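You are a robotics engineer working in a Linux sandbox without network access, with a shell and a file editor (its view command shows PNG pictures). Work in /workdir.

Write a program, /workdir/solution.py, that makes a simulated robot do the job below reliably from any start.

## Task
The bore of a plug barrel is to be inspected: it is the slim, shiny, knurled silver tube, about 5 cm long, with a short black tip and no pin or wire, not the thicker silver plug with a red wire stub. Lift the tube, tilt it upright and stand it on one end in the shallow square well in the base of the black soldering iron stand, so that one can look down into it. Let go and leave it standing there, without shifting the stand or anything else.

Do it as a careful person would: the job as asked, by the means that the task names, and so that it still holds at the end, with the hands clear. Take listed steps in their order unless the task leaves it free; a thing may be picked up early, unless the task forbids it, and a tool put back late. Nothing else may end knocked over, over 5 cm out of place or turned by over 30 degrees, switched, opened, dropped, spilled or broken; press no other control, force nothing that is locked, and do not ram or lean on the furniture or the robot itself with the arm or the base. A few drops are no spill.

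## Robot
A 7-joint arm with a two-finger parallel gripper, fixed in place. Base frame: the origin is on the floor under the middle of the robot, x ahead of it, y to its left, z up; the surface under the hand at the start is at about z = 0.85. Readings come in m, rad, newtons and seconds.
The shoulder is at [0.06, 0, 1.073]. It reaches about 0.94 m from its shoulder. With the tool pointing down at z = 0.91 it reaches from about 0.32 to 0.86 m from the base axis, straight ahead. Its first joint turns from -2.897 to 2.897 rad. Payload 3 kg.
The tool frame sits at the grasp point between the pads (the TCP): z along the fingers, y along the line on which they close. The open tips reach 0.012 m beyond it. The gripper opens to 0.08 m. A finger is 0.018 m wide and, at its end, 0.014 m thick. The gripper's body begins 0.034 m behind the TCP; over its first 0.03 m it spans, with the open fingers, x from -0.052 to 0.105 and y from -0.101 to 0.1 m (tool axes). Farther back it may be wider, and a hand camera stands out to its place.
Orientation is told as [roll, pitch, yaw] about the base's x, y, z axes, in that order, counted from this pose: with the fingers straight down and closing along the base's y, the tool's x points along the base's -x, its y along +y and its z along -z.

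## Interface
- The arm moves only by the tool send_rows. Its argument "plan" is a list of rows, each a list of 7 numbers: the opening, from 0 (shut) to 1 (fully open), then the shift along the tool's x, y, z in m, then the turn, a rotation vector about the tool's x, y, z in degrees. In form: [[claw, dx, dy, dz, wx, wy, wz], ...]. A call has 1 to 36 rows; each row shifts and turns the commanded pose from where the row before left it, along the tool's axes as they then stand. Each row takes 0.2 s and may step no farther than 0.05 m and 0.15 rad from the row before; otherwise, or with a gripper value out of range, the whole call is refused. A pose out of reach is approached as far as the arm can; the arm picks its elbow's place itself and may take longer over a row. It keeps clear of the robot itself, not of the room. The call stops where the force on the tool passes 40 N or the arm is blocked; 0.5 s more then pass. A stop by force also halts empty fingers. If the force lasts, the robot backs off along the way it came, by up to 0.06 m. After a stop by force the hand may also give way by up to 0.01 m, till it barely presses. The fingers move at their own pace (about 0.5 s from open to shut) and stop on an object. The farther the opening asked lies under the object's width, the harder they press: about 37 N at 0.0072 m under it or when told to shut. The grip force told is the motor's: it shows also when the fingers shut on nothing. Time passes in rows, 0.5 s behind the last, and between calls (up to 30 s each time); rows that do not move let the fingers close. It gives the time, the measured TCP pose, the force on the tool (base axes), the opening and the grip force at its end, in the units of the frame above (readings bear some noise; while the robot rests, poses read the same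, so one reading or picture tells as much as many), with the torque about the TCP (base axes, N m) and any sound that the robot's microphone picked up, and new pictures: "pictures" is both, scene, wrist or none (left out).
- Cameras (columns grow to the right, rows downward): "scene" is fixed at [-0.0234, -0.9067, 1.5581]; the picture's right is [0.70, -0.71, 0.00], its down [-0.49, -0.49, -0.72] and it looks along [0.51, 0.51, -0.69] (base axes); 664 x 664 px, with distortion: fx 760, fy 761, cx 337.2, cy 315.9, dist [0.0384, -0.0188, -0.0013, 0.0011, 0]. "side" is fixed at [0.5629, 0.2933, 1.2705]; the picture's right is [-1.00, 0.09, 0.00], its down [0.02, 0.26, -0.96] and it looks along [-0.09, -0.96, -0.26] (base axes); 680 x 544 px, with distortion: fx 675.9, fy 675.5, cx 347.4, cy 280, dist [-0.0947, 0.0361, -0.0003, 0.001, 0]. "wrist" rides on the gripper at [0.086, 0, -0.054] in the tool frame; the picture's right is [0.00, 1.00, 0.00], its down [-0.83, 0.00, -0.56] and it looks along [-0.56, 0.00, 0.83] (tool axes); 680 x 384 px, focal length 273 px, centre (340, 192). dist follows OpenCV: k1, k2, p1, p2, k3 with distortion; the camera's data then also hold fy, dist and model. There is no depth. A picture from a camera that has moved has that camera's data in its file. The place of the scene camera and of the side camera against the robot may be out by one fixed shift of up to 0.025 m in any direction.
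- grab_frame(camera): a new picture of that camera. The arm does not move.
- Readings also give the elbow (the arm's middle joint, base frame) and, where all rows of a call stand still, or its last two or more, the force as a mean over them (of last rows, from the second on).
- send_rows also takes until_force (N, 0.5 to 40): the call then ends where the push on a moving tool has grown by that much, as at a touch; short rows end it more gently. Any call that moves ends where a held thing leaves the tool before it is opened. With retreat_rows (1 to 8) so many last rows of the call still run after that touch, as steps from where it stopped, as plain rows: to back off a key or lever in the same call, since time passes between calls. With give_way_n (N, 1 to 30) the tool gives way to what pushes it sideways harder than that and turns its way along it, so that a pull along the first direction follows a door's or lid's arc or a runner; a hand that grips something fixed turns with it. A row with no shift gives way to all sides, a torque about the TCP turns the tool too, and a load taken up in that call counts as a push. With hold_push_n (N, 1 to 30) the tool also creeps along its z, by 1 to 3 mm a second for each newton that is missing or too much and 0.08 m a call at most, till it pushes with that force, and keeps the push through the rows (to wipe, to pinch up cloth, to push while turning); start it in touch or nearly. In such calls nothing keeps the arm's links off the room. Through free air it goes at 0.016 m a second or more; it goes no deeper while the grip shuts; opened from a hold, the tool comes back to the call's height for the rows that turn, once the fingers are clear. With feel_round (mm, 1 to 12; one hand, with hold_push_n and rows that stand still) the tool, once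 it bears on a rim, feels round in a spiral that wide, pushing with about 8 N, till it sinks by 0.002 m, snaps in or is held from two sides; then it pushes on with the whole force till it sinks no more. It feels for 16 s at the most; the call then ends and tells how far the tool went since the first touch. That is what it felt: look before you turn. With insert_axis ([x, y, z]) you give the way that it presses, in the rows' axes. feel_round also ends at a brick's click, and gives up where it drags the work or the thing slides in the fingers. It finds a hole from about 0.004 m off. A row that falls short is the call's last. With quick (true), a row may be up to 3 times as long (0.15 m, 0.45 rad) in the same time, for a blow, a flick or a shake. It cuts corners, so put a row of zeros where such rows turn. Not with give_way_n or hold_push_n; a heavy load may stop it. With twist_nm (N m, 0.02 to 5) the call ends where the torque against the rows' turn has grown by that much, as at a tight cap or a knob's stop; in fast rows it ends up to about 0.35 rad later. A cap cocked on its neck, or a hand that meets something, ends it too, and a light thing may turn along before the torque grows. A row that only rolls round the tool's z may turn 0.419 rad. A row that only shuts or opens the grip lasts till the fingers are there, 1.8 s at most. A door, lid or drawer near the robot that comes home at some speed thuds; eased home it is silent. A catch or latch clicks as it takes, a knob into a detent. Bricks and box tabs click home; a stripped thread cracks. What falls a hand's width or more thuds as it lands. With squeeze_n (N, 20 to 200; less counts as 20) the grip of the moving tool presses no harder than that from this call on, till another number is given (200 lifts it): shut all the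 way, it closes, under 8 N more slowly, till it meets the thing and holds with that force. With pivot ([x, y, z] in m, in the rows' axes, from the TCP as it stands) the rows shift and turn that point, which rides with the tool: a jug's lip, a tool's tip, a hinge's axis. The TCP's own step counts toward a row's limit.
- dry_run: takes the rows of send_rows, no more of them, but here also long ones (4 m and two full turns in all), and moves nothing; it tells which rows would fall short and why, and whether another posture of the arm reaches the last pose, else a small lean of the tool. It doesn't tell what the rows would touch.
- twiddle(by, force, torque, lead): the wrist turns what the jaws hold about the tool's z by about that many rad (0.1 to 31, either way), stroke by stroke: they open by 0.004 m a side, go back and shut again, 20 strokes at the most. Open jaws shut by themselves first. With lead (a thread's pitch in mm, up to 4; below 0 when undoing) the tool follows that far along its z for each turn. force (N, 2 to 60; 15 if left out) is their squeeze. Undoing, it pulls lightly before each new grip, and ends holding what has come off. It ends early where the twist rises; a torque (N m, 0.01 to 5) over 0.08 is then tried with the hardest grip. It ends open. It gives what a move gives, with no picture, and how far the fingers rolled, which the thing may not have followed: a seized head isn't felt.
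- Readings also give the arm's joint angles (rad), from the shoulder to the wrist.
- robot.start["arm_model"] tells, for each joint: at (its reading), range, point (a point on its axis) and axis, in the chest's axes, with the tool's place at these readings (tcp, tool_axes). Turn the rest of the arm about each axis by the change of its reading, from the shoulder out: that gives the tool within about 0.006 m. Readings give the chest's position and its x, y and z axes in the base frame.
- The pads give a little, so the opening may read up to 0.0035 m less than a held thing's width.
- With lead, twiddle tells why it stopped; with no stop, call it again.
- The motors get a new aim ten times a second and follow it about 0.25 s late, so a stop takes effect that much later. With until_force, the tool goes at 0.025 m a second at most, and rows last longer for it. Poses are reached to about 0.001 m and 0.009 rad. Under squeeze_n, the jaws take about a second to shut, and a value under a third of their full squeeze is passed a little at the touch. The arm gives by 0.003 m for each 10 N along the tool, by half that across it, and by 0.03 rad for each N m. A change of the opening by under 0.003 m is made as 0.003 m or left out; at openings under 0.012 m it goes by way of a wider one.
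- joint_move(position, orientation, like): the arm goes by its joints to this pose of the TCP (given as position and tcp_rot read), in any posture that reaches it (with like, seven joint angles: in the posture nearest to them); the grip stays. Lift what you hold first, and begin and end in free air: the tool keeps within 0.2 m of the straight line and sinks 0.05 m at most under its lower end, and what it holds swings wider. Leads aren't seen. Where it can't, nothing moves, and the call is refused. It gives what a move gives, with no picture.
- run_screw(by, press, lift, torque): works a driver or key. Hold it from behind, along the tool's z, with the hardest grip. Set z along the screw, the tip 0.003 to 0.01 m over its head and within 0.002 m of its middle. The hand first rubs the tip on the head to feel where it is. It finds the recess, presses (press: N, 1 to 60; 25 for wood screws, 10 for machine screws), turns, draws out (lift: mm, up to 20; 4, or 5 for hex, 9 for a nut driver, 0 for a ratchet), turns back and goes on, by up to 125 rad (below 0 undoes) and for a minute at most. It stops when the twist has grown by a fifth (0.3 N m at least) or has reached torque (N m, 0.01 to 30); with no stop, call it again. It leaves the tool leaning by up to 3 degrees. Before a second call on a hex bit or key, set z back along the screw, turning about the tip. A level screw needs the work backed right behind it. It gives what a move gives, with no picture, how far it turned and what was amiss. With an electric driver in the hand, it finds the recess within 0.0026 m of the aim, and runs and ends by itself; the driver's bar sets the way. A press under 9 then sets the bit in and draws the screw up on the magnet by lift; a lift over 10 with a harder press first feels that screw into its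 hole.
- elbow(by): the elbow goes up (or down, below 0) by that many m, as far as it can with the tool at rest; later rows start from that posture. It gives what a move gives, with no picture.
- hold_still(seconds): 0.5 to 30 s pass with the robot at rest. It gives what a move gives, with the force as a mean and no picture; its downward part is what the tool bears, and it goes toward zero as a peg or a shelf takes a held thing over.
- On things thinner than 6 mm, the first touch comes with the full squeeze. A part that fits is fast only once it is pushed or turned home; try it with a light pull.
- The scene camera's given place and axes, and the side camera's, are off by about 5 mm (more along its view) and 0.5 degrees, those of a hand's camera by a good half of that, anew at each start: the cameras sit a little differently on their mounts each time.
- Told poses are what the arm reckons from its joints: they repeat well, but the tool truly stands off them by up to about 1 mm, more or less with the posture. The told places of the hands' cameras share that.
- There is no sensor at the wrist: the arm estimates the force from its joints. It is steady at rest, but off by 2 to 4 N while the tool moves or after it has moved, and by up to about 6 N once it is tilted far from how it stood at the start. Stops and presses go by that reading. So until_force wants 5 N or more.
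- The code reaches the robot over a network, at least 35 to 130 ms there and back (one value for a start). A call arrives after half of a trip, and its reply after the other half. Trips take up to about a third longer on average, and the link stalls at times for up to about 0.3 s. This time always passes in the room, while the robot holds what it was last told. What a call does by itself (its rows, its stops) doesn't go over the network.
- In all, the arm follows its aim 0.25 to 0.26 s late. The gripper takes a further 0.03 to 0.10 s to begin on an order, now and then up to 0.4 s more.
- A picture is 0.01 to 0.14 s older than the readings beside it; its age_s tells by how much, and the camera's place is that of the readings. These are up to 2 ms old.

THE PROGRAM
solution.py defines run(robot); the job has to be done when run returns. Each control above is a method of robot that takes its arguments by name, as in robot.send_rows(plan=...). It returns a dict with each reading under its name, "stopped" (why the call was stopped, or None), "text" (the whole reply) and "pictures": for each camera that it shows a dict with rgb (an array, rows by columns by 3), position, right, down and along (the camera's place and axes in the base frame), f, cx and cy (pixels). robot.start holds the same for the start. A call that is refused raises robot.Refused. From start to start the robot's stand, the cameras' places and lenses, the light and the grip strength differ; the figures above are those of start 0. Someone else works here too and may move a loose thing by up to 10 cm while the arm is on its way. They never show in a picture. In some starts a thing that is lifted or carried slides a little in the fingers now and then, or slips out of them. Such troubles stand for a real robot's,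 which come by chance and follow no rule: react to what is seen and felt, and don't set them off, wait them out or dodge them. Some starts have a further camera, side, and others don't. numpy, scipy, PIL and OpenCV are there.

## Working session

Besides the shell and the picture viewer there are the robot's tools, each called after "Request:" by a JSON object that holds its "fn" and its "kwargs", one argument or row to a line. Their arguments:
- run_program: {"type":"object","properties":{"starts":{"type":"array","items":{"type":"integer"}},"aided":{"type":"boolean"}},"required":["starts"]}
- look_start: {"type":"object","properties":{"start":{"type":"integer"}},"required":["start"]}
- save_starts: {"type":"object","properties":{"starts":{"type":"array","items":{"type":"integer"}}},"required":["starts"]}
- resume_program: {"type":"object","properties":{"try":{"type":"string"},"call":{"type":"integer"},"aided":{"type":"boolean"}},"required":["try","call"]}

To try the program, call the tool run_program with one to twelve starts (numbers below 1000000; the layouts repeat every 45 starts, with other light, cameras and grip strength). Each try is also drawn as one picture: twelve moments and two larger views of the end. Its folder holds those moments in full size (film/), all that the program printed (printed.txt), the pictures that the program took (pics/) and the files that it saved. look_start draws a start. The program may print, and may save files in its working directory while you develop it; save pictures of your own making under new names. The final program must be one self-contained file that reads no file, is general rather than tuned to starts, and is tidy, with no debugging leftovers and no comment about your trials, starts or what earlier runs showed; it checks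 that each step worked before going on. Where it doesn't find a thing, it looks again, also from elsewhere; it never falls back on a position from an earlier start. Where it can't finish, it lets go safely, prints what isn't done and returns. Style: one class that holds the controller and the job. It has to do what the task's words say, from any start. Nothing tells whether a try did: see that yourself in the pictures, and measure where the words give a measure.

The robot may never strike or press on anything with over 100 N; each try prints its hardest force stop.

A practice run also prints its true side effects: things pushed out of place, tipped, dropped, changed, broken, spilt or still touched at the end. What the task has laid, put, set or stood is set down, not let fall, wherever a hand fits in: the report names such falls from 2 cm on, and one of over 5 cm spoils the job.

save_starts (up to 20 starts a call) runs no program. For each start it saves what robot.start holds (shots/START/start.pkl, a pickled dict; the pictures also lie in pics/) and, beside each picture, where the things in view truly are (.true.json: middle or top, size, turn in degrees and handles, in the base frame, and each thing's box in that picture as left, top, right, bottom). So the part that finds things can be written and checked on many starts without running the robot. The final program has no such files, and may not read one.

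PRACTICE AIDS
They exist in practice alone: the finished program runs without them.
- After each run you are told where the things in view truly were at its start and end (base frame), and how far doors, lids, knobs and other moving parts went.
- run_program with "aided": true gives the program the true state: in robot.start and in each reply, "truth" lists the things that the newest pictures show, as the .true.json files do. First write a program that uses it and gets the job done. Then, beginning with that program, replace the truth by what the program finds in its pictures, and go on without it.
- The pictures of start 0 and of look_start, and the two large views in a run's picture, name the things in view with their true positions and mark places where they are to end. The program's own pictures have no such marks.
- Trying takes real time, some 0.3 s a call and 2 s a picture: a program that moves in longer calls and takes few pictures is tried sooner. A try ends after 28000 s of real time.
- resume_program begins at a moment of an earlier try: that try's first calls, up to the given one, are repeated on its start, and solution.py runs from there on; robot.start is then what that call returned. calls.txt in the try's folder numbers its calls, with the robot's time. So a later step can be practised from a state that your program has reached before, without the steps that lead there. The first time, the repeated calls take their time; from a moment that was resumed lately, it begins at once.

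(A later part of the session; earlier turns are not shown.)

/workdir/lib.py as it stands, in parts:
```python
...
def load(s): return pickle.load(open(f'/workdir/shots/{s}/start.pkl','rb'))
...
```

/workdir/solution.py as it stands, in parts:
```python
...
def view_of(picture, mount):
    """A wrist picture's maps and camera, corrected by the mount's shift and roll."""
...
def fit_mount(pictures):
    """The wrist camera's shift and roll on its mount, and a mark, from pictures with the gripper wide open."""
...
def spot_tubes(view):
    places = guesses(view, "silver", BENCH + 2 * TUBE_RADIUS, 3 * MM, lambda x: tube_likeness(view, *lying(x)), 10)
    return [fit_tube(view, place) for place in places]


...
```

Request:
{"fn": "run_program", "kwargs": {
  "starts": [101,102,103,104,105,106,107,108,109,110,111,112]
}}

```text
start 101: the program ran to its end; ended at 75 s after 47 calls; force stops 0; side effects: none; picture: runs/013_start101/film.png
truly, at the start (base frame, m): knurled plug barrel middle [0.679, -0.487, 0.857], turned 86.0 degrees; iron stand sponge well top [0.384, -0.703, 0.861], turned 167.0 degrees; usb plug middle [0.495, -0.324, 0.854], turned 7.0 degrees; mini usb plug middle [0.454, -0.401, 0.854], turned -61.0 degrees; pliers arm middle [0.612, -0.275, 0.854], turned to -0.0 degrees (shut 0.0, open 30.0); usb lead middle [0.569, -0.342, 0.853]; small clear bag middle [0.531, -0.384, 0.85], its own corners [[0.541, -0.328, 0.85], [0.475, -0.397, 0.85], [0.52, -0.44, 0.85], [0.586, -0.37, 0.85]], 100% lying open; small jack plug middle [0.406, -0.454, 0.855], turned -141.0 degrees; long-nose pliers middle [0.641, -0.281, 0.854], turned -135.0 degrees; soldering iron middle [0.633, -0.301, 0.871], turned 92.0 degrees
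truly, at the end (base frame, m): knurled plug barrel middle [0.382, -0.703, 0.885], turned -14.0 degrees; iron stand sponge well top [0.384, -0.703, 0.861], turned 167.0 degrees; soldering iron cord middle [0.345, -0.645, 0.856]; soldering iron stand middle [0.425, -0.712, 0.906], turned 167.0 degrees; new brass piezo disc middle [0.124, -0.59, 0.85], turned -135.0 degrees; clear plastic tub middle [0.454, -0.567, 0.879], turned -135.0 degrees; jack plug of the blue cable middle [0.373, -0.847, 0.857], turned -157.0 degrees; taped red lead middle [0.455, -0.565, 0.862], turned -135.0 degrees; string of hot glue middle [0.481, -0.625, 0.851], turned -135.0 degrees; blue microphone cable middle [0.502, -0.735, 0.854]; test amplifier middle [0.131, -0.909, 0.873], turned -135.0 degrees; small jack plug middle [0.406, -0.454, 0.855], turned -141.0 degrees; taped splice middle [0.539, -0.639, 0.853], turned -135.0 degrees; twin lead middle [0.519, -0.559, 0.852]; thick black insulation offcut middle [0.505, -0.526, 0.852], turned -135.0 degrees; thick black insulation offcut middle [0.525, -0.564, 0.852], turned -135.0 degrees
truly, parts that move: pliers arm turns from 0 (shut) to 30 (open) degrees: -0 at the start, -0 to -0 on the way, -0 at the end; sprung tester contact slides from 0 (shut) to 3 (open) mm: -0 at the start, -0 to -0 on the way, -0 at the end; wire stripper lever turns from 0 (shut) to 11 (open) degrees: -0 at the start, -0 to -0 on the way, -0 at the end; recorder gain plus key slides from 0 (shut) to 1 (open) mm: -0 at the start, -0 to -0 on the way, -0 at the end; recorder erase key slides from 0 (shut) to 1 (open) mm: -0 at the start, -0 to -0 on the way, -0 at the end; recorder mark key slides from 0 (shut) to 1 (open) mm: -0 at the start, -0 to -0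 on the way, -0 at the end; recorder file key slides from 0 (shut) to 1 (open) mm: -0 at the start, -0 to -0 on the way, -0 at the end; recorder power key slides from 0 (shut) to 1 (open) mm: -0 at the start, -0 to -0 on the way, -0 at the end
Done: the tube stands upright in the well.

start 102: the program ran to its end; ended at 77 s after 47 calls; force stops 0; side effects: none; picture: runs/013_start102/film.png
truly, at the start (base frame, m): knurled plug barrel middle [0.644, -0.522, 0.857], turned 86.0 degrees; iron stand sponge well top [0.348, -0.738, 0.861], turned 167.0 degrees; mini usb plug middle [0.419, -0.437, 0.854], turned -61.0 degrees; small jack plug middle [0.371, -0.489, 0.855], turned -142.0 degrees; usb plug middle [0.459, -0.36, 0.854], turned 7.0 degrees; recorder power key middle [0.501, -0.477, 0.879], slid to -0.0 (shut 0.0, open 0.001); recorder file key middle [0.512, -0.475, 0.879], slid to -0.0 (shut 0.0, open 0.001); recorder gain minus key middle [0.505, -0.493, 0.879], slid to -0.0 (shut 0.0, open 0.001); small clear bag middle [0.495, -0.419, 0.85], its own corners [[0.506, -0.363, 0.85], [0.44, -0.433, 0.85], [0.485, -0.476, 0.85], [0.551, -0.406, 0.85]], 100% lying open; recorder mark key middle [0.524, -0.472, 0.879], slid to -0.0 (shut 0.0, open 0.001); recorder gain plus key middle [0.515, -0.49, 0.879], slid to -0.0 (shut 0.0, open 0.001); recorder erase key middle [0.536, -0.469, 0.88], slid to -0.0 (shut 0.0, open 0.001); recorder record key middle [0.512, -0.514, 0.879], slid to -0.0 (shut 0.0, open 0.001); pocket audio recorder middle [0.519, -0.476, 0.866], turned 13.0 degrees; usb lead end middle [0.5, -0.478, 0.854]; usb lead middle [0.533, -0.377, 0.853]
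truly, at the end (base frame, m): knurled plug barrel middle [0.348, -0.737, 0.885], turned -13.0 degrees; iron stand sponge well top [0.348, -0.738, 0.861], turned 167.0 degrees; soldering iron cord middle [0.31, -0.68, 0.856]; soldering iron stand middle [0.39, -0.748, 0.906], turned 167.0 degrees; new brass piezo disc middle [0.088, -0.626, 0.85], turned -135.0 degrees; clear plastic tub middle [0.419, -0.602, 0.879], turned -135.0 degrees; jack plug of the blue cable middle [0.337, -0.883, 0.857], turned -157.0 degrees; taped red lead middle [0.419, -0.601, 0.862], turned -135.0 degrees; string of hot glue middle [0.445, -0.66, 0.851], turned -135.0 degrees; amplifier power key middle [0.093, -0.9, 0.895], slid to -0.0 (shut 0.0, open 0.001); amplifier gain knob middle [0.113, -0.922, 0.903], turned to 0.0 degrees (shut 0.0, open 270.0); brass tip cleaner middle [0.011, -0.732, 0.859], turned -135.0 degrees; tip cleaner tray middle [0.011, -0.732, 0.854], turned -135.0 degrees; blue microphone cable middle [0.466, -0.77, 0.854]; small jack plug middle [0.371, -0.489, 0.855], turned -142.0 degrees; test amplifier middle [0.095, -0.944, 0.873], turned -135.0 degrees
truly, parts that move: recorder power key slides from 0 (shut) to 1 (open) mm: -0 at the start, -0 to -0 on the way, -0 at the end; recorder file key slides from 0 (shut) to 1 (open) mm: -0 at the start, -0 to -0 on the way, -0 at the end; recorder gain minus key slides from 0 (shut) to 1 (open) mm: -0 at the start, -0 to -0 on the way, -0 at the end; recorder mark key slides from 0 (shut) to 1 (open) mm: -0 at the start, -0 to -0 on the way, -0 at the end; recorder gain plus key slides from 0 (shut) to 1 (open) mm: -0 at the start, -0 to -0 on the way, -0 at the end; recorder erase key slides from 0 (shut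) to 1 (open) mm: -0 at the start, -0 to -0 on the way, -0 at the end; recorder record key slides from 0 (shut) to 1 (open) mm: -0 at the start, -0 to -0 on the way, -0 at the end; pliers arm turns from 0 (shut) to 30 (open) degrees: -0 at the start, -0 to -0 on the way, -0 at the end
Done: the tube stands upright in the well.

start 103: the program ran to its end; ended at 74 s after 47 calls; force stops 0; side effects: none; picture: runs/013_start103/film.png
truly, at the start (base frame, m): knurled plug barrel middle [0.715, -0.452, 0.857], turned 86.0 degrees; iron stand sponge well top [0.419, -0.667, 0.861], turned 167.0 degrees; small jack plug middle [0.442, -0.419, 0.855], turned -142.0 degrees; mini usb plug middle [0.489, -0.366, 0.854], turned -61.0 degrees; clear plastic tub middle [0.49, -0.531, 0.879], turned -135.0 degrees; usb plug middle [0.53, -0.289, 0.854], turned 7.0 degrees; recorder power key middle [0.571, -0.407, 0.879], slid to -0.0 (shut 0.0, open 0.001); taped red lead middle [0.49, -0.53, 0.862], turned -135.0 degrees; recorder gain minus key middle [0.575, -0.422, 0.879], slid to -0.0 (shut 0.0, open 0.001); recorder file key middle [0.583, -0.404, 0.879], slid to -0.0 (shut 0.0, open 0.001); recorder gain plus key middle [0.586, -0.42, 0.879], slid to -0.0 (shut 0.0, open 0.001); small clear bag middle [0.566, -0.349, 0.85], its own corners [[0.576, -0.293, 0.85], [0.51, -0.362, 0.85], [0.555, -0.405, 0.85], [0.621, -0.335, 0.85]], 100% lying open; recorder record key middle [0.582, -0.443, 0.879], slid to -0.0 (shut 0.0, open 0.001); recorder mark key middle [0.595, -0.401, 0.879], slid to -0.0 (shut 0.0, open 0.001); soldering iron cord middle [0.38, -0.609, 0.856]; usb lead end middle [0.571, -0.408, 0.854]
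truly, at the end (base frame, m): knurled plug barrel middle [0.419, -0.668, 0.885], turned -14.0 degrees; iron stand sponge well top [0.419, -0.667, 0.861], turned 167.0 degrees; soldering iron cord middle [0.38, -0.609, 0.856]; soldering iron stand middle [0.46, -0.677, 0.906], turned 167.0 degrees; new brass piezo disc middle [0.159, -0.555, 0.85], turned -135.0 degrees; clear plastic tub middle [0.49, -0.531, 0.879], turned -135.0 degrees; jack plug of the blue cable middle [0.408, -0.812, 0.857], turned -157.0 degrees; taped red lead middle [0.49, -0.53, 0.862], turned -135.0 degrees; amplifier power key middle [0.163, -0.829, 0.895], slid to -0.0 (shut 0.0, open 0.001); string of hot glue middle [0.516, -0.589, 0.851], turned -135.0 degrees; amplifier gain knob middle [0.184, -0.851, 0.903], turned to 0.0 degrees (shut 0.0, open 270.0); brass tip cleaner middle [0.081, -0.661, 0.859], turned -135.0 degrees; tip cleaner tray middle [0.081, -0.661, 0.854], turned -135.0 degrees; blue microphone cable middle [0.537, -0.699, 0.854]; small jack plug middle [0.442, -0.419, 0.855], turned -142.0 degrees; test amplifier middle [0.166, -0.873, 0.873], turned -135.0 degrees
truly, parts that move: recorder power key slides from 0 (shut) to 1 (open) mm: -0 at the start, -0 to -0 on the way, -0 at the end; recorder gain minus key slides from 0 (shut) to 1 (open) mm: -0 at the start, -0 to -0 on the way, -0 at the end; recorder file key slides from 0 (shut) to 1 (open) mm: -0 at the start, -0 to -0 on the way, -0 at the end; recorder gain plus key slides from 0 (shut) to 1 (open) mm: -0 at the start, -0 to -0 on the way, -0 at the end; recorder record key slides from 0 (shut) to 1 (open) mm: -0 at the start, -0 to -0 on the way, -0 at the end; recorder mark key slides from 0 (shut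) to 1 (open) mm: -0 at the start, -0 to -0 on the way, -0 at the end; recorder erase key slides from 0 (shut) to 1 (open) mm: -0 at the start, -0 to -0 on the way, -0 at the end; pliers arm turns from 0 (shut) to 30 (open) degrees: -0 at the start, -0 to -0 on the way, -0 at the end
Done: the tube stands upright in the well.

start 104: the program ran to its end; ended at 76 s after 47 calls; force stops 0; side effects: none; picture: runs/013_start104/film.png
truly, at the start (base frame, m): knurled plug barrel middle [0.679, -0.487, 0.857], turned 86.0 degrees; iron stand sponge well top [0.384, -0.703, 0.861], turned 167.0 degrees; usb plug middle [0.495, -0.324, 0.854], turned 7.0 degrees; mini usb plug middle [0.454, -0.401, 0.854], turned -61.0 degrees; small jack plug middle [0.406, -0.454, 0.855], turned -142.0 degrees; small clear bag middle [0.531, -0.384, 0.85], its own corners [[0.541, -0.328, 0.85], [0.475, -0.398, 0.85], [0.52, -0.44, 0.85], [0.586, -0.371, 0.85]], 100% lying open; recorder power key middle [0.536, -0.442, 0.879], slid to -0.0 (shut 0.0, open 0.001); recorder file key middle [0.548, -0.439, 0.879], slid to -0.0 (shut 0.0, open 0.001); usb lead middle [0.569, -0.342, 0.853]; recorder gain minus key middle [0.54, -0.458, 0.879], slid to -0.0 (shut 0.0, open 0.001); recorder mark key middle [0.559, -0.437, 0.879], slid to -0.0 (shut 0.0, open 0.001); recorder gain plus key middle [0.551, -0.455, 0.879], slid to -0.0 (shut 0.0, open 0.001); recorder erase key middle [0.571, -0.434, 0.88], slid to -0.0 (shut 0.0, open 0.001); pocket audio recorder middle [0.555, -0.441, 0.866], turned 13.0 degrees; usb lead end middle [0.536, -0.443, 0.854]; recorder record key middle [0.547, -0.479, 0.879], slid to -0.0 (shut 0.0, open 0.001)
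truly, at the end (base frame, m): knurled plug barrel middle [0.384, -0.702, 0.885], turned -13.0 degrees; iron stand sponge well top [0.384, -0.703, 0.861], turned 167.0 degrees; soldering iron cord middle [0.345, -0.645, 0.856]; soldering iron stand middle [0.425, -0.712, 0.906], turned 167.0 degrees; new brass piezo disc middle [0.124, -0.59, 0.85], turned -135.0 degrees; clear plastic tub middle [0.454, -0.567, 0.879], turned -135.0 degrees; jack plug of the blue cable middle [0.372, -0.847, 0.857], turned -157.0 degrees; taped red lead middle [0.454, -0.566, 0.862], turned -135.0 degrees; string of hot glue middle [0.481, -0.625, 0.851], turned -135.0 degrees; amplifier gain knob middle [0.148, -0.887, 0.903], turned to 0.0 degrees (shut 0.0, open 270.0); brass tip cleaner middle [0.046, -0.697, 0.859], turned -135.0 degrees; tip cleaner tray middle [0.046, -0.697, 0.854], turned -135.0 degrees; blue microphone cable middle [0.501, -0.735, 0.854]; small jack plug middle [0.406, -0.454, 0.855], turned -142.0 degrees; test amplifier middle [0.131, -0.909, 0.873], turned -135.0 degrees; taped splice middle [0.538, -0.639, 0.853], turned -135.0 degrees
truly, parts that move: recorder power key slides from 0 (shut) to 1 (open) mm: -0 at the start, -0 to -0 on the way, -0 at the end; recorder file key slides from 0 (shut) to 1 (open) mm: -0 at the start, -0 to -0 on the way, -0 at the end; recorder gain minus key slides from 0 (shut) to 1 (open) mm: -0 at the start, -0 to -0 on the way, -0 at the end; recorder mark key slides from 0 (shut) to 1 (open) mm: -0 at the start, -0 to -0 on the way, -0 at the end; recorder gain plus key slides from 0 (shut) to 1 (open) mm: -0 at the start, -0 to -0 on the way, -0 at the end; recorder erase key slides from 0 (shut) to 1 (open)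 mm: -0 at the start, -0 to -0 on the way, -0 at the end; recorder record key slides from 0 (shut) to 1 (open) mm: -0 at the start, -0 to -0 on the way, -0 at the end; pliers arm turns from 0 (shut) to 30 (open) degrees: -0 at the start, -0 to -0 on the way, -0 at the end
Done: the tube stands upright in the well.

start 105: the program ran to its end; ended at 81 s after 47 calls; force stops 0; side effects: none; picture: runs/013_start105/film.png
truly, at the start (base frame, m): knurled plug barrel middle [0.644, -0.522, 0.857], turned 86.0 degrees; iron stand sponge well top [0.348, -0.738, 0.861], turned 167.0 degrees; new brass piezo disc middle [0.088, -0.626, 0.85], turned -135.0 degrees
truly, at the end (base frame, m): knurled plug barrel middle [0.348, -0.739, 0.885], turned -58.0 degrees; iron stand sponge well top [0.348, -0.738, 0.861], turned 167.0 degrees; soldering iron cord middle [0.31, -0.68, 0.856]; soldering iron stand middle [0.39, -0.748, 0.906], turned 167.0 degrees; new brass piezo disc middle [0.088, -0.626, 0.85], turned -135.0 degrees; clear plastic tub middle [0.419, -0.602, 0.879], turned -135.0 degrees; jack plug of the blue cable middle [0.337, -0.883, 0.857], turned -157.0 degrees; taped red lead middle [0.419, -0.601, 0.862], turned -135.0 degrees; string of hot glue middle [0.445, -0.66, 0.851], turned -135.0 degrees; brass tip cleaner middle [0.011, -0.732, 0.859], turned -135.0 degrees; tip cleaner tray middle [0.011, -0.732, 0.854], turned -135.0 degrees; blue microphone cable middle [0.466, -0.77, 0.854]; test amplifier middle [0.095, -0.944, 0.873], turned -135.0 degrees; small jack plug middle [0.371, -0.489, 0.855], turned -142.0 degrees; taped splice middle [0.503, -0.674, 0.853], turned -135.0 degrees; twin lead middle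 [0.483, -0.595, 0.852]
truly, parts that move: recorder gain plus key slides from 0 (shut) to 1 (open) mm: -0 at the start, -0 to -0 on the way, -0 at the end; recorder play key slides from 0 (shut) to 1 (open) mm: -0 at the start, -0 to -0 on the way, -0 at the end; recorder gain minus key slides from 0 (shut) to 1 (open) mm: -0 at the start, -0 to -0 on the way, -0 at the end; recorder stop key slides from 0 (shut) to 1 (open) mm: -0 at the start, -0 to -0 on the way, -0 at the end; pliers arm turns from 0 (shut) to 30 (open) degrees: -0 at the start, -0 to -0 on the way, -0 at the end; recorder record key slides from 0 (shut) to 1 (open) mm: -0 at the start, -0 to -0 on the way, -0 at the end; recorder erase key slides from 0 (shut) to 1 (open) mm: -0 at the start, -0 to -0 on the way, -0 at the end; recorder mark key slides from 0 (shut) to 1 (open) mm: -0 at the start, -0 to -0 on the way, -0 at the end
Done: the tube stands upright in the well.

start 106: the program ran to its end; ended at 81 s after 47 calls; force stops 0; side effects: none; picture: runs/013_start106/film.png
truly, at the start (base frame, m): knurled plug barrel middle [0.715, -0.452, 0.857], turned 86.0 degrees; iron stand sponge well top [0.419, -0.667, 0.861], turned 167.0 degrees; small jack plug middle [0.442, -0.419, 0.855], turned -142.0 degrees; mini usb plug middle [0.489, -0.366, 0.854], turned -61.0 degrees; new brass piezo disc middle [0.159, -0.555, 0.85], turned -135.0 degrees; clear plastic tub middle [0.49, -0.531, 0.879], turned -135.0 degrees; usb plug middle [0.53, -0.289, 0.854], turned 7.0 degrees; recorder power key middle [0.571, -0.407, 0.879], slid to -0.0 (shut 0.0, open 0.001); taped red lead middle [0.49, -0.53, 0.862], turned -135.0 degrees; recorder gain minus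 key middle [0.575, -0.422, 0.879], slid to -0.0 (shut 0.0, open 0.001); soldering iron cord middle [0.38, -0.609, 0.856]; recorder file key middle [0.583, -0.404, 0.879], slid to -0.0 (shut 0.0, open 0.001); recorder gain plus key middle [0.586, -0.42, 0.879], slid to -0.0 (shut 0.0, open 0.001); small clear bag middle [0.566, -0.349, 0.85], its own corners [[0.576, -0.293, 0.85], [0.51, -0.362, 0.85], [0.555, -0.405, 0.85], [0.621, -0.335, 0.85]], 100% lying open; recorder record key middle [0.582, -0.443, 0.879], slid to -0.0 (shut 0.0, open 0.001); recorder mark key middle [0.595, -0.401, 0.879], slid to -0.0 (shut 0.0, open 0.001)
truly, at the end (base frame, m): knurled plug barrel middle [0.418, -0.668, 0.885], turned -12.0 degrees; iron stand sponge well top [0.419, -0.667, 0.861], turned 167.0 degrees; soldering iron cord middle [0.38, -0.609, 0.856]; soldering iron stand middle [0.46, -0.677, 0.906], turned 167.0 degrees; new brass piezo disc middle [0.159, -0.555, 0.85], turned -135.0 degrees; clear plastic tub middle [0.49, -0.531, 0.879], turned -135.0 degrees; jack plug of the blue cable middle [0.408, -0.812, 0.857], turned -157.0 degrees; taped red lead middle [0.49, -0.53, 0.862], turned -135.0 degrees; amplifier power key middle [0.163, -0.829, 0.895], slid to -0.0 (shut 0.0, open 0.001); string of hot glue middle [0.516, -0.589, 0.851], turned -135.0 degrees; amplifier gain knob middle [0.184, -0.851, 0.903], turned to 0.0 degrees (shut 0.0, open 270.0); brass tip cleaner middle [0.081, -0.661, 0.859], turned -135.0 degrees; tip cleaner tray middle [0.081, -0.661, 0.854], turned -135.0 degrees; blue microphone cable middle [0.537, -0.699, 0.854]; test amplifier middle [0.166, -0.873, 0.873], turned -135.0 degrees; small jack plug middle [0.442, -0.419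, 0.855], turned -142.0 degrees
truly, parts that move: recorder power key slides from 0 (shut) to 1 (open) mm: -0 at the start, -0 to -0 on the way, -0 at the end; recorder gain minus key slides from 0 (shut) to 1 (open) mm: -0 at the start, -0 to -0 on the way, -0 at the end; recorder file key slides from 0 (shut) to 1 (open) mm: -0 at the start, -0 to -0 on the way, -0 at the end; recorder gain plus key slides from 0 (shut) to 1 (open) mm: -0 at the start, -0 to -0 on the way, -0 at the end; recorder record key slides from 0 (shut) to 1 (open) mm: -0 at the start, -0 to -0 on the way, -0 at the end; recorder mark key slides from 0 (shut) to 1 (open) mm: -0 at the start, -0 to -0 on the way, -0 at the end; pliers arm turns from 0 (shut) to 30 (open) degrees: -0 at the start, -0 to -0 on the way, -0 at the end; recorder erase key slides from 0 (shut) to 1 (open) mm: -0 at the start, -0 to -0 on the way, -0 at the end
Done: the tube stands upright in the well.

start 107: the program ran to its end; ended at 79 s after 47 calls; force stops 0; side effects: none; picture: runs/013_start107/film.png
truly, at the start (base frame, m): knurled plug barrel middle [0.679, -0.487, 0.857], turned 86.0 degrees; iron stand sponge well top [0.384, -0.703, 0.861], turned 167.0 degrees; small jack plug middle [0.406, -0.454, 0.855], turned -141.0 degrees; mini usb plug middle [0.454, -0.401, 0.854], turned -61.0 degrees; new brass piezo disc middle [0.124, -0.59, 0.85], turned -135.0 degrees; usb plug middle [0.495, -0.324, 0.854], turned 7.0 degrees; clear plastic tub middle [0.454, -0.567, 0.879], turned -135.0 degrees; small clear bag middle [0.531, -0.384, 0.85], its own corners [[0.541, -0.328, 0.85], [0.475, -0.397, 0.85], [0.52, -0.44, 0.85], [0.586, -0.37, 0.85]], 100% lying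 open
truly, at the end (base frame, m): knurled plug barrel middle [0.385, -0.702, 0.885], turned -13.0 degrees; iron stand sponge well top [0.384, -0.703, 0.861], turned 167.0 degrees; soldering iron cord middle [0.345, -0.645, 0.856]; soldering iron stand middle [0.425, -0.712, 0.906], turned 167.0 degrees; new brass piezo disc middle [0.124, -0.59, 0.85], turned -135.0 degrees; clear plastic tub middle [0.454, -0.567, 0.879], turned -135.0 degrees; jack plug of the blue cable middle [0.373, -0.847, 0.857], turned -157.0 degrees; taped red lead middle [0.455, -0.565, 0.862], turned -135.0 degrees; string of hot glue middle [0.481, -0.625, 0.851], turned -135.0 degrees; amplifier gain knob middle [0.149, -0.887, 0.903], turned to 0.0 degrees (shut 0.0, open 270.0); brass tip cleaner middle [0.046, -0.696, 0.859], turned -135.0 degrees; tip cleaner tray middle [0.046, -0.696, 0.854], turned -135.0 degrees; blue microphone cable middle [0.502, -0.735, 0.854]; small jack plug middle [0.406, -0.454, 0.855], turned -141.0 degrees; test amplifier middle [0.131, -0.909, 0.873], turned -135.0 degrees; taped splice middle [0.539, -0.639, 0.853], turned -135.0 degrees
truly, parts that move: sprung tester contact slides from 0 (shut) to 3 (open) mm: -0 at the start, -0 to -0 on the way, -0 at the end; pliers arm turns from 0 (shut) to 30 (open) degrees: -0 at the start, -0 to -0 on the way, -0 at the end; wire stripper lever turns from 0 (shut) to 11 (open) degrees: -0 at the start, -0 to -0 on the way, -0 at the end; recorder mark key slides from 0 (shut) to 1 (open) mm: -0 at the start, -0 to -0 on the way, -0 at the end; recorder erase key slides from 0 (shut) to 1 (open) mm: -0 at the start, -0 to -0 on the way, -0 at the end; recorder gain plus key slides from 0 (shut) to 1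 (open) mm: -0 at the start, -0 to -0 on the way, -0 at the end; recorder gain minus key slides from 0 (shut) to 1 (open) mm: -0 at the start, -0 to -0 on the way, -0 at the end; recorder stop key slides from 0 (shut) to 1 (open) mm: -0 at the start, -0 to -0 on the way, -0 at the end
Done: the tube stands upright in the well.

start 108: the program ran to its end; ended at 80 s after 48 calls; force stops 0; side effects: none; picture: runs/013_start108/film.png
truly, at the start (base frame, m): knurled plug barrel middle [0.644, -0.522, 0.857], turned 86.0 degrees; iron stand sponge well top [0.349, -0.738, 0.861], turned 167.0 degrees; usb plug middle [0.459, -0.359, 0.854], turned 7.0 degrees; pliers arm middle [0.577, -0.31, 0.854], turned to -0.0 degrees (shut 0.0, open 30.0); usb lead middle [0.533, -0.377, 0.853]; mini usb plug middle [0.419, -0.437, 0.854], turned -61.0 degrees; long-nose pliers middle [0.605, -0.316, 0.854], turned -135.0 degrees; small clear bag middle [0.495, -0.419, 0.85], its own corners [[0.506, -0.363, 0.85], [0.44, -0.433, 0.85], [0.485, -0.475, 0.85], [0.551, -0.406, 0.85]], 100% lying open; soldering iron middle [0.598, -0.336, 0.871], turned 92.0 degrees; recorder erase key middle [0.536, -0.469, 0.88], slid to -0.0 (shut 0.0, open 0.001); recorder gain minus key middle [0.505, -0.493, 0.879], slid to -0.0 (shut 0.0, open 0.001); recorder gain plus key middle [0.516, -0.49, 0.879], slid to -0.0 (shut 0.0, open 0.001); ferrite bead middle [0.572, -0.428, 0.858], turned -94.0 degrees; pocket audio recorder middle [0.519, -0.476, 0.866], turned 13.0 degrees; small jack plug middle [0.371, -0.489, 0.855], turned -141.0 degrees; bare jack plug middle [0.555, -0.448, 0.855], turned -90.0 degrees
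truly, at the end (base frame, m): knurled plug barrel middle [0.348, -0.738, 0.885], turned -13.0 degrees; iron stand sponge well top [0.349, -0.738, 0.861], turned 167.0 degrees; soldering iron cord middle [0.31, -0.68, 0.856]; soldering iron stand middle [0.39, -0.748, 0.906], turned 167.0 degrees; new brass piezo disc middle [0.089, -0.626, 0.85], turned -135.0 degrees; clear plastic tub middle [0.419, -0.602, 0.879], turned -135.0 degrees; jack plug of the blue cable middle [0.337, -0.882, 0.857], turned -157.0 degrees; taped red lead middle [0.419, -0.601, 0.862], turned -135.0 degrees; amplifier power key middle [0.093, -0.9, 0.895], slid to -0.0 (shut 0.0, open 0.001); string of hot glue middle [0.445, -0.66, 0.851], turned -135.0 degrees; amplifier gain knob middle [0.113, -0.922, 0.903], turned to 0.0 degrees (shut 0.0, open 270.0); brass tip cleaner middle [0.011, -0.732, 0.859], turned -135.0 degrees; tip cleaner tray middle [0.011, -0.732, 0.854], turned -135.0 degrees; blue microphone cable middle [0.466, -0.77, 0.854]; test amplifier middle [0.096, -0.944, 0.873], turned -135.0 degrees; small jack plug middle [0.371, -0.489, 0.855], turned -141.0 degrees
truly, parts that move: pliers arm turns from 0 (shut) to 30 (open) degrees: -0 at the start, -0 to -0 on the way, -0 at the end; recorder erase key slides from 0 (shut) to 1 (open) mm: -0 at the start, -0 to -0 on the way, -0 at the end; recorder gain minus key slides from 0 (shut) to 1 (open) mm: -0 at the start, -0 to -0 on the way, -0 at the end; recorder gain plus key slides from 0 (shut) to 1 (open) mm: -0 at the start, -0 to -0 on the way, -0 at the end; sprung tester contact slides from 0 (shut) to 3 (open) mm: -0 at the start, -0 to -0 on the way, -0 at the end; wire stripper lever turns from 0 (shut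) to 11 (open) degrees: -0 at the start, -0 to -0 on the way, -0 at the end; top right small parts cabinet drawer slides from 0 (shut) to 125 (open) mm: 0 at the start, 0 to 0 on the way, 0 at the end; middle right small parts cabinet drawer slides from 0 (shut) to 125 (open) mm: 0 at the start, 0 to 0 on the way, 0 at the end
Done: the tube stands upright in the well.

start 109: the program ran to its end; ended at 75 s after 47 calls; force stops 0; side effects: none; picture: runs/013_start109/film.png
truly, at the start (base frame, m): knurled plug barrel middle [0.715, -0.452, 0.857], turned 86.0 degrees; iron stand sponge well top [0.419, -0.667, 0.861], turned 167.0 degrees; usb plug middle [0.53, -0.289, 0.854], turned 7.0 degrees; pliers arm middle [0.647, -0.24, 0.854], turned to -0.0 degrees (shut 0.0, open 30.0); long-nose pliers middle [0.676, -0.245, 0.854], turned -135.0 degrees; usb lead middle [0.604, -0.307, 0.853]; soldering iron middle [0.668, -0.266, 0.871], turned 92.0 degrees; small clear bag middle [0.566, -0.349, 0.85], its own corners [[0.576, -0.293, 0.85], [0.51, -0.362, 0.85], [0.555, -0.405, 0.85], [0.621, -0.335, 0.85]], 100% lying open; mini usb plug middle [0.489, -0.366, 0.854], turned -61.0 degrees
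truly, at the end (base frame, m): knurled plug barrel middle [0.418, -0.668, 0.885], turned -13.0 degrees; iron stand sponge well top [0.419, -0.667, 0.861], turned 167.0 degrees; soldering iron cord middle [0.38, -0.609, 0.856]; soldering iron stand middle [0.46, -0.677, 0.906], turned 167.0 degrees; new brass piezo disc middle [0.159, -0.555, 0.85], turned -135.0 degrees; clear plastic tub middle [0.49, -0.531, 0.879], turned -135.0 degrees; jack plug of the blue cable middle [0.408, -0.812, 0.857], turned -157.0 degrees; taped red lead middle [0.49, -0.53, 0.862], turned -135.0 degrees; amplifier power key middle [0.163, -0.829, 0.895], slid to -0.0 (shut 0.0, open 0.001); string of hot glue middle [0.516, -0.589, 0.851], turned -135.0 degrees; amplifier gain knob middle [0.184, -0.851, 0.903], turned to 0.0 degrees (shut 0.0, open 270.0); brass tip cleaner middle [0.081, -0.661, 0.859], turned -135.0 degrees; tip cleaner tray middle [0.081, -0.661, 0.854], turned -135.0 degrees; blue microphone cable middle [0.537, -0.699, 0.854]; test amplifier middle [0.166, -0.873, 0.873], turned -135.0 degrees; small jack plug middle [0.442, -0.419, 0.855], turned -142.0 degrees
truly, parts that move: pliers arm turns from 0 (shut) to 30 (open) degrees: -0 at the start, -0 to -0 on the way, -0 at the end; sprung tester contact slides from 0 (shut) to 3 (open) mm: -0 at the start, -0 to -0 on the way, -0 at the end; wire stripper lever turns from 0 (shut) to 11 (open) degrees: -0 at the start, -0 to -0 on the way, -0 at the end; recorder gain plus key slides from 0 (shut) to 1 (open) mm: -0 at the start, -0 to -0 on the way, -0 at the end; recorder erase key slides from 0 (shut) to 1 (open) mm: -0 at the start, -0 to -0 on the way, -0 at the end; recorder mark key slides from 0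 (shut) to 1 (open) mm: -0 at the start, -0 to -0 on the way, -0 at the end; recorder gain minus key slides from 0 (shut) to 1 (open) mm: -0 at the start, -0 to -0 on the way, -0 at the end; recorder record key slides from 0 (shut) to 1 (open) mm: -0 at the start, -0 to -0 on the way, -0 at the end
Done: the tube stands upright in the well.

start 110: the program ran to its end; ended at 83 s after 48 calls; force stops 0; side effects: none; picture: runs/013_start110/film.png
truly, at the start (base frame, m): knurled plug barrel middle [0.679, -0.487, 0.857], turned 86.0 degrees; iron stand sponge well top [0.384, -0.703, 0.861], turned 167.0 degrees; usb plug middle [0.495, -0.324, 0.854], turned 7.0 degrees; mini usb plug middle [0.454, -0.401, 0.854], turned -61.0 degrees; pliers arm middle [0.612, -0.275, 0.854], turned to -0.0 degrees (shut 0.0, open 30.0); usb lead middle [0.569, -0.342, 0.853]; small clear bag middle [0.531, -0.384, 0.85], its own corners [[0.541, -0.328, 0.85], [0.475, -0.398, 0.85], [0.52, -0.44, 0.85], [0.586, -0.371, 0.85]], 100% lying open; small jack plug middle [0.406, -0.454, 0.855], turned -142.0 degrees; long-nose pliers middle [0.64, -0.281, 0.854], turned -135.0 degrees; recorder power key middle [0.536, -0.442, 0.879], slid to -0.0 (shut 0.0, open 0.001); soldering iron middle [0.633, -0.301, 0.871], turned 92.0 degrees; recorder file key middle [0.548, -0.439, 0.879], slid to -0.0 (shut 0.0, open 0.001); recorder mark key middle [0.559, -0.437, 0.879], slid to -0.0 (shut 0.0, open 0.001); recorder erase key middle [0.571, -0.434, 0.88], slid to -0.0 (shut 0.0, open 0.001); recorder gain minus key middle [0.54, -0.458, 0.879], slid to -0.0 (shut 0.0, open 0.001); recorder gain plus key middle [0.551, -0.455, 0.879], slid to -0.0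 (shut 0.0, open 0.001)
truly, at the end (base frame, m): knurled plug barrel middle [0.383, -0.702, 0.885], turned -13.0 degrees; iron stand sponge well top [0.384, -0.703, 0.861], turned 167.0 degrees; soldering iron cord middle [0.345, -0.645, 0.856]; soldering iron stand middle [0.425, -0.712, 0.906], turned 167.0 degrees; new brass piezo disc middle [0.124, -0.59, 0.85], turned -135.0 degrees; clear plastic tub middle [0.454, -0.567, 0.879], turned -135.0 degrees; jack plug of the blue cable middle [0.372, -0.847, 0.857], turned -157.0 degrees; taped red lead middle [0.454, -0.566, 0.862], turned -135.0 degrees; amplifier power key middle [0.128, -0.865, 0.895], slid to -0.0 (shut 0.0, open 0.001); string of hot glue middle [0.481, -0.625, 0.851], turned -135.0 degrees; amplifier gain knob middle [0.148, -0.887, 0.903], turned to 0.0 degrees (shut 0.0, open 270.0); brass tip cleaner middle [0.046, -0.697, 0.859], turned -135.0 degrees; tip cleaner tray middle [0.046, -0.697, 0.854], turned -135.0 degrees; blue microphone cable middle [0.501, -0.735, 0.854]; small jack plug middle [0.406, -0.454, 0.855], turned -142.0 degrees; test amplifier middle [0.131, -0.909, 0.873], turned -135.0 degrees
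truly, parts that move: pliers arm turns from 0 (shut) to 30 (open) degrees: -0 at the start, -0 to -0 on the way, -0 at the end; recorder power key slides from 0 (shut) to 1 (open) mm: -0 at the start, -0 to -0 on the way, -0 at the end; recorder file key slides from 0 (shut) to 1 (open) mm: -0 at the start, -0 to -0 on the way, -0 at the end; recorder mark key slides from 0 (shut) to 1 (open) mm: -0 at the start, -0 to -0 on the way, -0 at the end; recorder erase key slides from 0 (shut) to 1 (open) mm: -0 at the start, -0 to -0 on the way, -0 at the end; recorder gain minus key slides from 0 (shut) to 1 (open) mm: -0 at the start, -0 to -0 on the way, -0 at the end; recorder gain plus key slides from 0 (shut) to 1 (open) mm: -0 at the start, -0 to -0 on the way, -0 at the end; recorder play key slides from 0 (shut) to 1 (open) mm: -0 at the start, -0 to -0 on the way, -0 at the end
Done: the tube stands upright in the well.

start 111: the program ran to its end; ended at 82 s after 47 calls; force stops 0; side effects: none; picture: runs/013_start111/film.png
truly, at the start (base frame, m): knurled plug barrel middle [0.644, -0.522, 0.857], turned 86.0 degrees; iron stand sponge well top [0.349, -0.738, 0.861], turned 167.0 degrees; usb plug middle [0.459, -0.359, 0.854], turned 7.0 degrees; pliers arm middle [0.577, -0.31, 0.854], turned to -0.0 degrees (shut 0.0, open 30.0); long-nose pliers middle [0.605, -0.316, 0.854], turned -135.0 degrees; usb lead middle [0.533, -0.377, 0.853]; soldering iron middle [0.598, -0.336, 0.871], turned 92.0 degrees; small clear bag middle [0.495, -0.419, 0.85], its own corners [[0.506, -0.363, 0.85], [0.44, -0.433, 0.85], [0.485, -0.475, 0.85], [0.551, -0.406, 0.85]], 100% lying open; mini usb plug middle [0.419, -0.437, 0.854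], turned -61.0 degrees; ferrite bead middle [0.572, -0.428, 0.858], turned -94.0 degrees; recorder gain plus key middle [0.516, -0.49, 0.879], slid to -0.0 (shut 0.0, open 0.001); recorder gain minus key middle [0.505, -0.493, 0.879], slid to -0.0 (shut 0.0, open 0.001); pocket audio recorder middle [0.519, -0.476, 0.866], turned 13.0 degrees; bare jack plug middle [0.555, -0.448, 0.855], turned -90.0 degrees
truly, at the end (base frame, m): knurled plug barrel middle [0.349, -0.737, 0.885], turned -13.0 degrees; iron stand sponge well top [0.349, -0.738, 0.861], turned 167.0 degrees; soldering iron cord middle [0.31, -0.68, 0.856]; soldering iron stand middle [0.39, -0.748, 0.906], turned 167.0 degrees; new brass piezo disc middle [0.089, -0.626, 0.85], turned -135.0 degrees; clear plastic tub middle [0.419, -0.602, 0.879], turned -135.0 degrees; jack plug of the blue cable middle [0.337, -0.882, 0.857], turned -157.0 degrees; taped red lead middle [0.419, -0.601, 0.862], turned -135.0 degrees; amplifier power key middle [0.093, -0.9, 0.895], slid to -0.0 (shut 0.0, open 0.001); string of hot glue middle [0.445, -0.66, 0.851], turned -135.0 degrees; amplifier gain knob middle [0.113, -0.922, 0.903], turned to 0.0 degrees (shut 0.0, open 270.0); brass tip cleaner middle [0.011, -0.732, 0.859], turned -135.0 degrees; tip cleaner tray middle [0.011, -0.732, 0.854], turned -135.0 degrees; blue microphone cable middle [0.466, -0.77, 0.854]; test amplifier middle [0.096, -0.944, 0.873], turned -135.0 degrees; small jack plug middle [0.371, -0.489, 0.855], turned -141.0 degrees
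truly, parts that move: pliers arm turns from 0 (shut) to 30 (open) degrees: -0 at the start, -0 to -0 on the way, -0 at the end; recorder gain plus key slides from 0 (shut) to 1 (open) mm: -0 at the start, -0 to -0 on the way, -0 at the end; recorder gain minus key slides from 0 (shut) to 1 (open) mm: -0 at the start, -0 to -0 on the way, -0 at the end; sprung tester contact slides from 0 (shut) to 3 (open) mm: -0 at the start, -0 to -0 on the way, -0 at the end; top right small parts cabinet drawer slides from 0 (shut) to 125 (open) mm: 0 at the start, 0 to 0 on the way, 0 at the end; middle right small parts cabinet drawer slides from 0 (shut) to 125 (open) mm: 0 at the start, 0 to 0 on the way, 0 at the end; wire stripper lever turns from 0 (shut) to 11 (open) degrees: -0 at the start, -0 to -0 on the way, -0 at the end; recorder play key slides from 0 (shut) to 1 (open) mm: -0 at the start, -0 to -0 on the way, -0 at the end
Done: the tube stands upright in the well.

start 112: the program ran to its end; ended at 89 s after 51 calls; force stops 0; side effects: none; picture: runs/013_start112/film.png
truly, at the start (base frame, m): knurled plug barrel middle [0.715, -0.452, 0.857], turned 86.0 degrees; iron stand sponge well top [0.419, -0.667, 0.861], turned 167.0 degrees; new brass piezo disc middle [0.159, -0.555, 0.85], turned -135.0 degrees; brass tip cleaner middle [0.081, -0.661, 0.859], turned -135.0 degrees; tip cleaner tray middle [0.081, -0.661, 0.854], turned -135.0 degrees; spool of solder middle [0.05, -0.771, 0.864], turned -135.0 degrees; amplifier power key middle [0.164, -0.829, 0.895], slid to -0.0 (shut 0.0, open 0.001); amplifier gain knob middle [0.184, -0.851, 0.903], turned to 0.0 degrees (shut 0.0, open 270.0); soldering iron cord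 middle [0.381, -0.609, 0.856]; test amplifier middle [0.166, -0.873, 0.873], turned -135.0 degrees
truly, at the end (base frame, m): knurled plug barrel middle [0.418, -0.667, 0.885], turned -13.0 degrees; iron stand sponge well top [0.419, -0.667, 0.861], turned 167.0 degrees; soldering iron cord middle [0.381, -0.609, 0.856]; soldering iron stand middle [0.461, -0.677, 0.906], turned 167.0 degrees; new brass piezo disc middle [0.159, -0.555, 0.85], turned -135.0 degrees; clear plastic tub middle [0.49, -0.531, 0.879], turned -135.0 degrees; jack plug of the blue cable middle [0.408, -0.812, 0.857], turned -157.0 degrees; taped red lead middle [0.49, -0.53, 0.862], turned -135.0 degrees; string of hot glue middle [0.516, -0.589, 0.851], turned -135.0 degrees; brass tip cleaner middle [0.081, -0.661, 0.859], turned -135.0 degrees; tip cleaner tray middle [0.081, -0.661, 0.854], turned -135.0 degrees; blue microphone cable middle [0.537, -0.699, 0.854]; test amplifier middle [0.166, -0.873, 0.873], turned -135.0 degrees; small jack plug middle [0.442, -0.419, 0.855], turned -141.0 degrees; taped splice middle [0.574, -0.603, 0.853], turned -135.0 degrees; twin lead middle [0.554, -0.524, 0.852]
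truly, parts that move: amplifier power key slides from 0 (shut) to 1 (open) mm: -0 at the start, -0 to -0 on the way, -0 at the end; amplifier gain knob turns from 0 (shut) to 270 (open) degrees: 0 at the start, 0 to 0 on the way, 0 at the end; recorder erase key slides from 0 (shut) to 1 (open) mm: -0 at the start, -0 to -0 on the way, -0 at the end; pliers arm turns from 0 (shut) to 30 (open) degrees: -0 at the start, -0 to -0 on the way, -0 at the end; recorder mark key slides from 0 (shut) to 1 (open) mm: -0 at the start, -0 to -0 on the way, -0 at the end; recorder file key slides from 0 (shut) to 1 (open) mm: -0 at the start, -0 to -0 on the way, -0 at the end; recorder power key slides from 0 (shut) to 1 (open) mm: -0 at the start, -0 to -0 on the way, -0 at the end; recorder gain plus key slides from 0 (shut) to 1 (open) mm: -0 at the start, -0 to -0 on the way, -0 at the end
Done: the tube stands upright in the well.
```

```bash
cd /workdir && for s in 108 110 112; do echo == $s; awk '{printf "%s:%s ", $1,$2}' runs/013_start$s/calls.txt; echo; ls runs/013_start$s/pics | grep png | tr '\n' ' '; echo; done; cat runs/013_start112/printed.txt; python3 - <<'E'
import glob,cv2,numpy as np
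ims=[]
for s in range(101,113):
    f=sorted(glob.glob(f'runs/013_start{s}/pics/*_wrist.png'))[-1]
    im=cv2.imread(f)[90:250,260:420]
    im=cv2.resize(im,None,fx=2,fy=2,interpolation=cv2.INTER_CUBIC)
    cv2.putText(im,str(s),(5,20),0,0.7,(0,255,255),2)
    ims.append(im)
cv2.imwrite('v/end013.png',np.vstack([np.hstack(ims[i:i+4]) for i in (0,4,8)]))
E
```

```text
== 108
1:3.4 2:4.9 3:6.9 4:7.8 5:9.8 6:10.6 7:12.6 8:13.4 9:18.9 10:19.7 11:22.9 12:23.8 13:25.8 14:25.9 15:27.4 16:28.2 17:29.2 18:32.8 19:33.8 20:34.9 21:36.3 22:40.7 23:41.5 24:42.7 25:45.2 26:46.3 27:47.3 28:48.3 29:49.5 30:50.4 31:51.2 32:52.0 33:54.2 34:57.4 35:58.4 36:59.9 37:63.2 38:65.6 39:66.4 40:68.7 41:71.5 42:72.7 43:73.7 44:74.8 45:76.6 46:78.0 47:78.8 48:79.6 
000_scene.png 000_side.png 000_wrist.png 002_wrist.png 005_wrist.png 007_wrist.png 010_wrist.png 013_wrist.png 015_wrist.png 020_wrist.png 038_wrist.png 039_wrist.png 049_wrist.png 061_wrist.png 
== 110
1:2.3 2:3.2 3:6.0 4:7.6 5:9.6 6:10.5 7:12.5 8:13.4 9:20.5 10:21.3 11:24.2 12:25.0 13:27.2 14:27.3 15:28.8 16:29.7 17:30.8 18:34.4 19:35.2 20:36.3 21:37.7 22:42.4 23:43.2 24:44.5 25:47.2 26:48.4 27:49.7 28:50.7 29:52.0 30:52.8 31:53.6 32:54.5 33:56.7 34:59.9 35:61.0 36:62.5 37:65.7 38:67.8 39:68.6 40:70.8 41:74.1 42:75.3 43:76.7 44:77.7 45:79.6 46:81.0 47:81.8 48:82.7 
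000_scene.png 000_side.png 000_wrist.png 002_wrist.png 005_wrist.png 007_wrist.png 010_wrist.png 013_wrist.png 015_wrist.png 020_wrist.png 038_wrist.png 040_wrist.png 049_wrist.png 061_wrist.png 
== 112
1:4.0 2:4.8 3:6.7 4:7.5 5:9.5 6:10.2 7:12.2 8:12.9 9:19.4 10:20.1 11:22.9 12:23.7 13:29.3 14:30.0 15:34.0 16:34.8 17:36.8 18:36.9 19:38.2 20:39.0 21:40.0 22:43.4 23:44.3 24:45.7 25:50.2 26:51.0 27:52.1 28:54.5 29:55.6 30:57.0 31:57.8 32:58.9 33:59.7 34:60.5 35:61.3 36:64.4 37:67.6 38:68.5 39:69.9 40:73.0 41:75.2 42:76.0 43:78.0 44:81.1 45:82.2 46:83.2 47:84.2 48:85.9 49:87.3 50:88.0 51:88.8 
000_scene.png 000_side.png 000_wrist.png 002_wrist.png 005_wrist.png 007_wrist.png 010_wrist.png 013_wrist.png 015_wrist.png 018_wrist.png 020_wrist.png 025_wrist.png 043_wrist.png 044_wrist.png 054_wrist.png 065_wrist.png 
Done: the tube stands upright in the well.
```

View /workdir/v/end013.png

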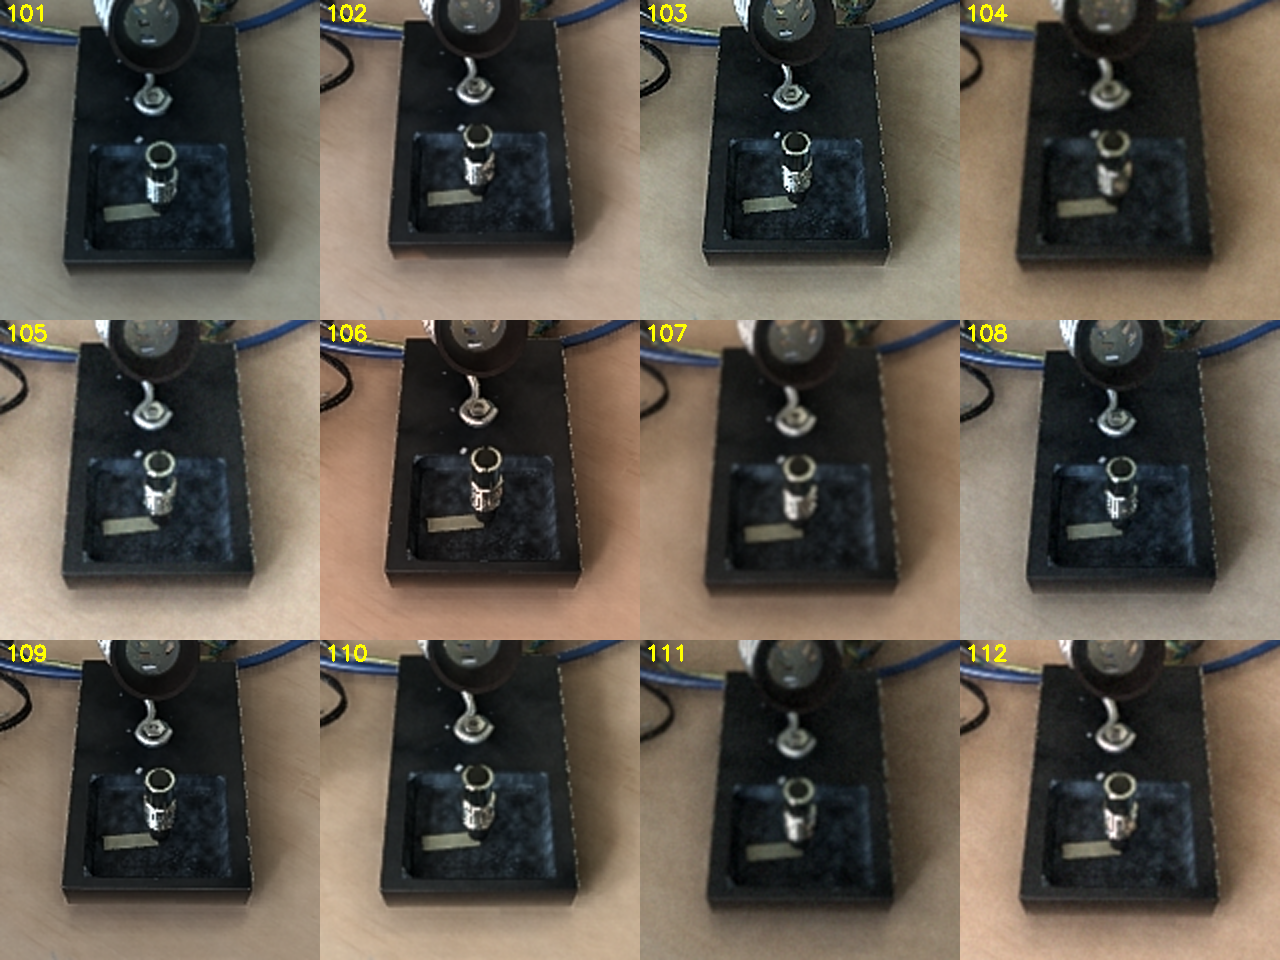

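```bash
cd /workdir && cat runs/013_start112/pics/002_wrist.json | head -c 900; echo; cat > rp.py <<'E'
import json,glob,cv2,numpy as np,importlib,sys
import solution as S
def pic(f):
    j=json.load(open(f.replace('.png','.json')))
    j=dict(j); j['rgb']=cv2.imread(f)[...,::-1].copy()
    return j
def pics(run):
    return [pic(f) for f in sorted(glob.glob(f'runs/{run}/pics/*_wrist.png'))[1:]]
E
python3 - <<'E'
from rp import *
np.set_printoptions(precision=4,suppress=True)
P=pics('013_start112')
m,k=S.fit_mount(P[:4]); print(m,k)
for i,p in enumerate(P[:9]):
    v=S.view_of(p,m)
    print(i,np.round(v.eye,3),[(np.round(a,3).tolist(),round(b,2)) for a,b in sorted(S.spot_tubes(v),key=lambda x:-x[1])[:3]])
cv2.imwrite('v/s112.png',np.vstack([np.hstack([P[i]['rgb'][...,::-1] for i in r]) for r in ((0,1),(5,6),(7,8))]))
E
```

```text
{"position": [0.5522, -0.2535, 1.0946], "right": [0.4571, 0.8894, -0.0009], "down": [0.7373, -0.3785, 0.5595], "along": [0.4974, -0.2565, -0.8289], "f": 272.7, "cx": 340.0, "cy": 192.0, "age_s": 0.114}
[-0.0001 -0.      0.0108 -0.0066] 0.5603105819803756
0 [ 0.558 -0.256  1.086] [([0.715, -0.451, 350.983], np.float64(0.35)), ([0.715, -0.422, 129.462], np.float64(0.2)), ([0.767, -0.407, 125.237], np.float64(0.19))]
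1 [ 0.411 -0.436  1.086] [([0.714, -0.45, 347.538], np.float64(0.37)), ([0.718, -0.418, 141.258], np.float64(0.2)), ([0.65, -0.592, 209.176], np.float64(0.18))]
2 [ 0.202 -0.542  1.086] [([0.163, -0.92, 343.195], np.float64(0.11)), ([0.425, -0.819, -4.884], np.float64(0.1)), ([0.428, -0.803, 54.09], np.float64(0.1))]
3 [-0.03  -0.552  1.087] [([-0.291, -0.818, -5.485], np.float64(0.07)), ([-0.328, -0.638, 224.015], np.float64(0.06)), ([0.202, -0.862, 264.57], np.float64(0.05))]
4 [ 0.261 -0.273  1.126] [([0.483, -0.353, 293.704], np.float64(0.17)), ([0.517, -0.288, 9.61], np.float64(0.1)), ([0.529, -0.509, 84.881], np.float64(0.06))]
5 [ 0.597 -0.425  1.036] [([0.879, -0.558, 105.036], np.float64(0.2)), ([0.844, -0.583, 159.702], np.float64(0.19)), ([0.868, -0.566, 97.269], np.float64(0.19))]
6 [ 0.721 -0.523  1.036] [([0.715, -0.45, -7.26], np.float64(0.36)), ([0.583, -0.205, 256.503], np.float64(0.23)), ([0.591, -0.21, 232.393], np.float64(0.2))]
7 [ 0.596 -0.436  1.035] [([0.715, -0.451, 350.157], np.float64(0.5)), ([0.716, -0.421, 131.22], np.float64(0.21)), ([0.731, -0.435, 281.855], np.float64(0.19))]
8 [ 0.618 -0.434  0.961] [([0.715, -0.451, 350.092], np.float64(0.45)), ([0.709, -0.45, 167.292], np.float64(0.2)), ([0.717, -0.419, 137.856], np.float64(0.12))]
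```

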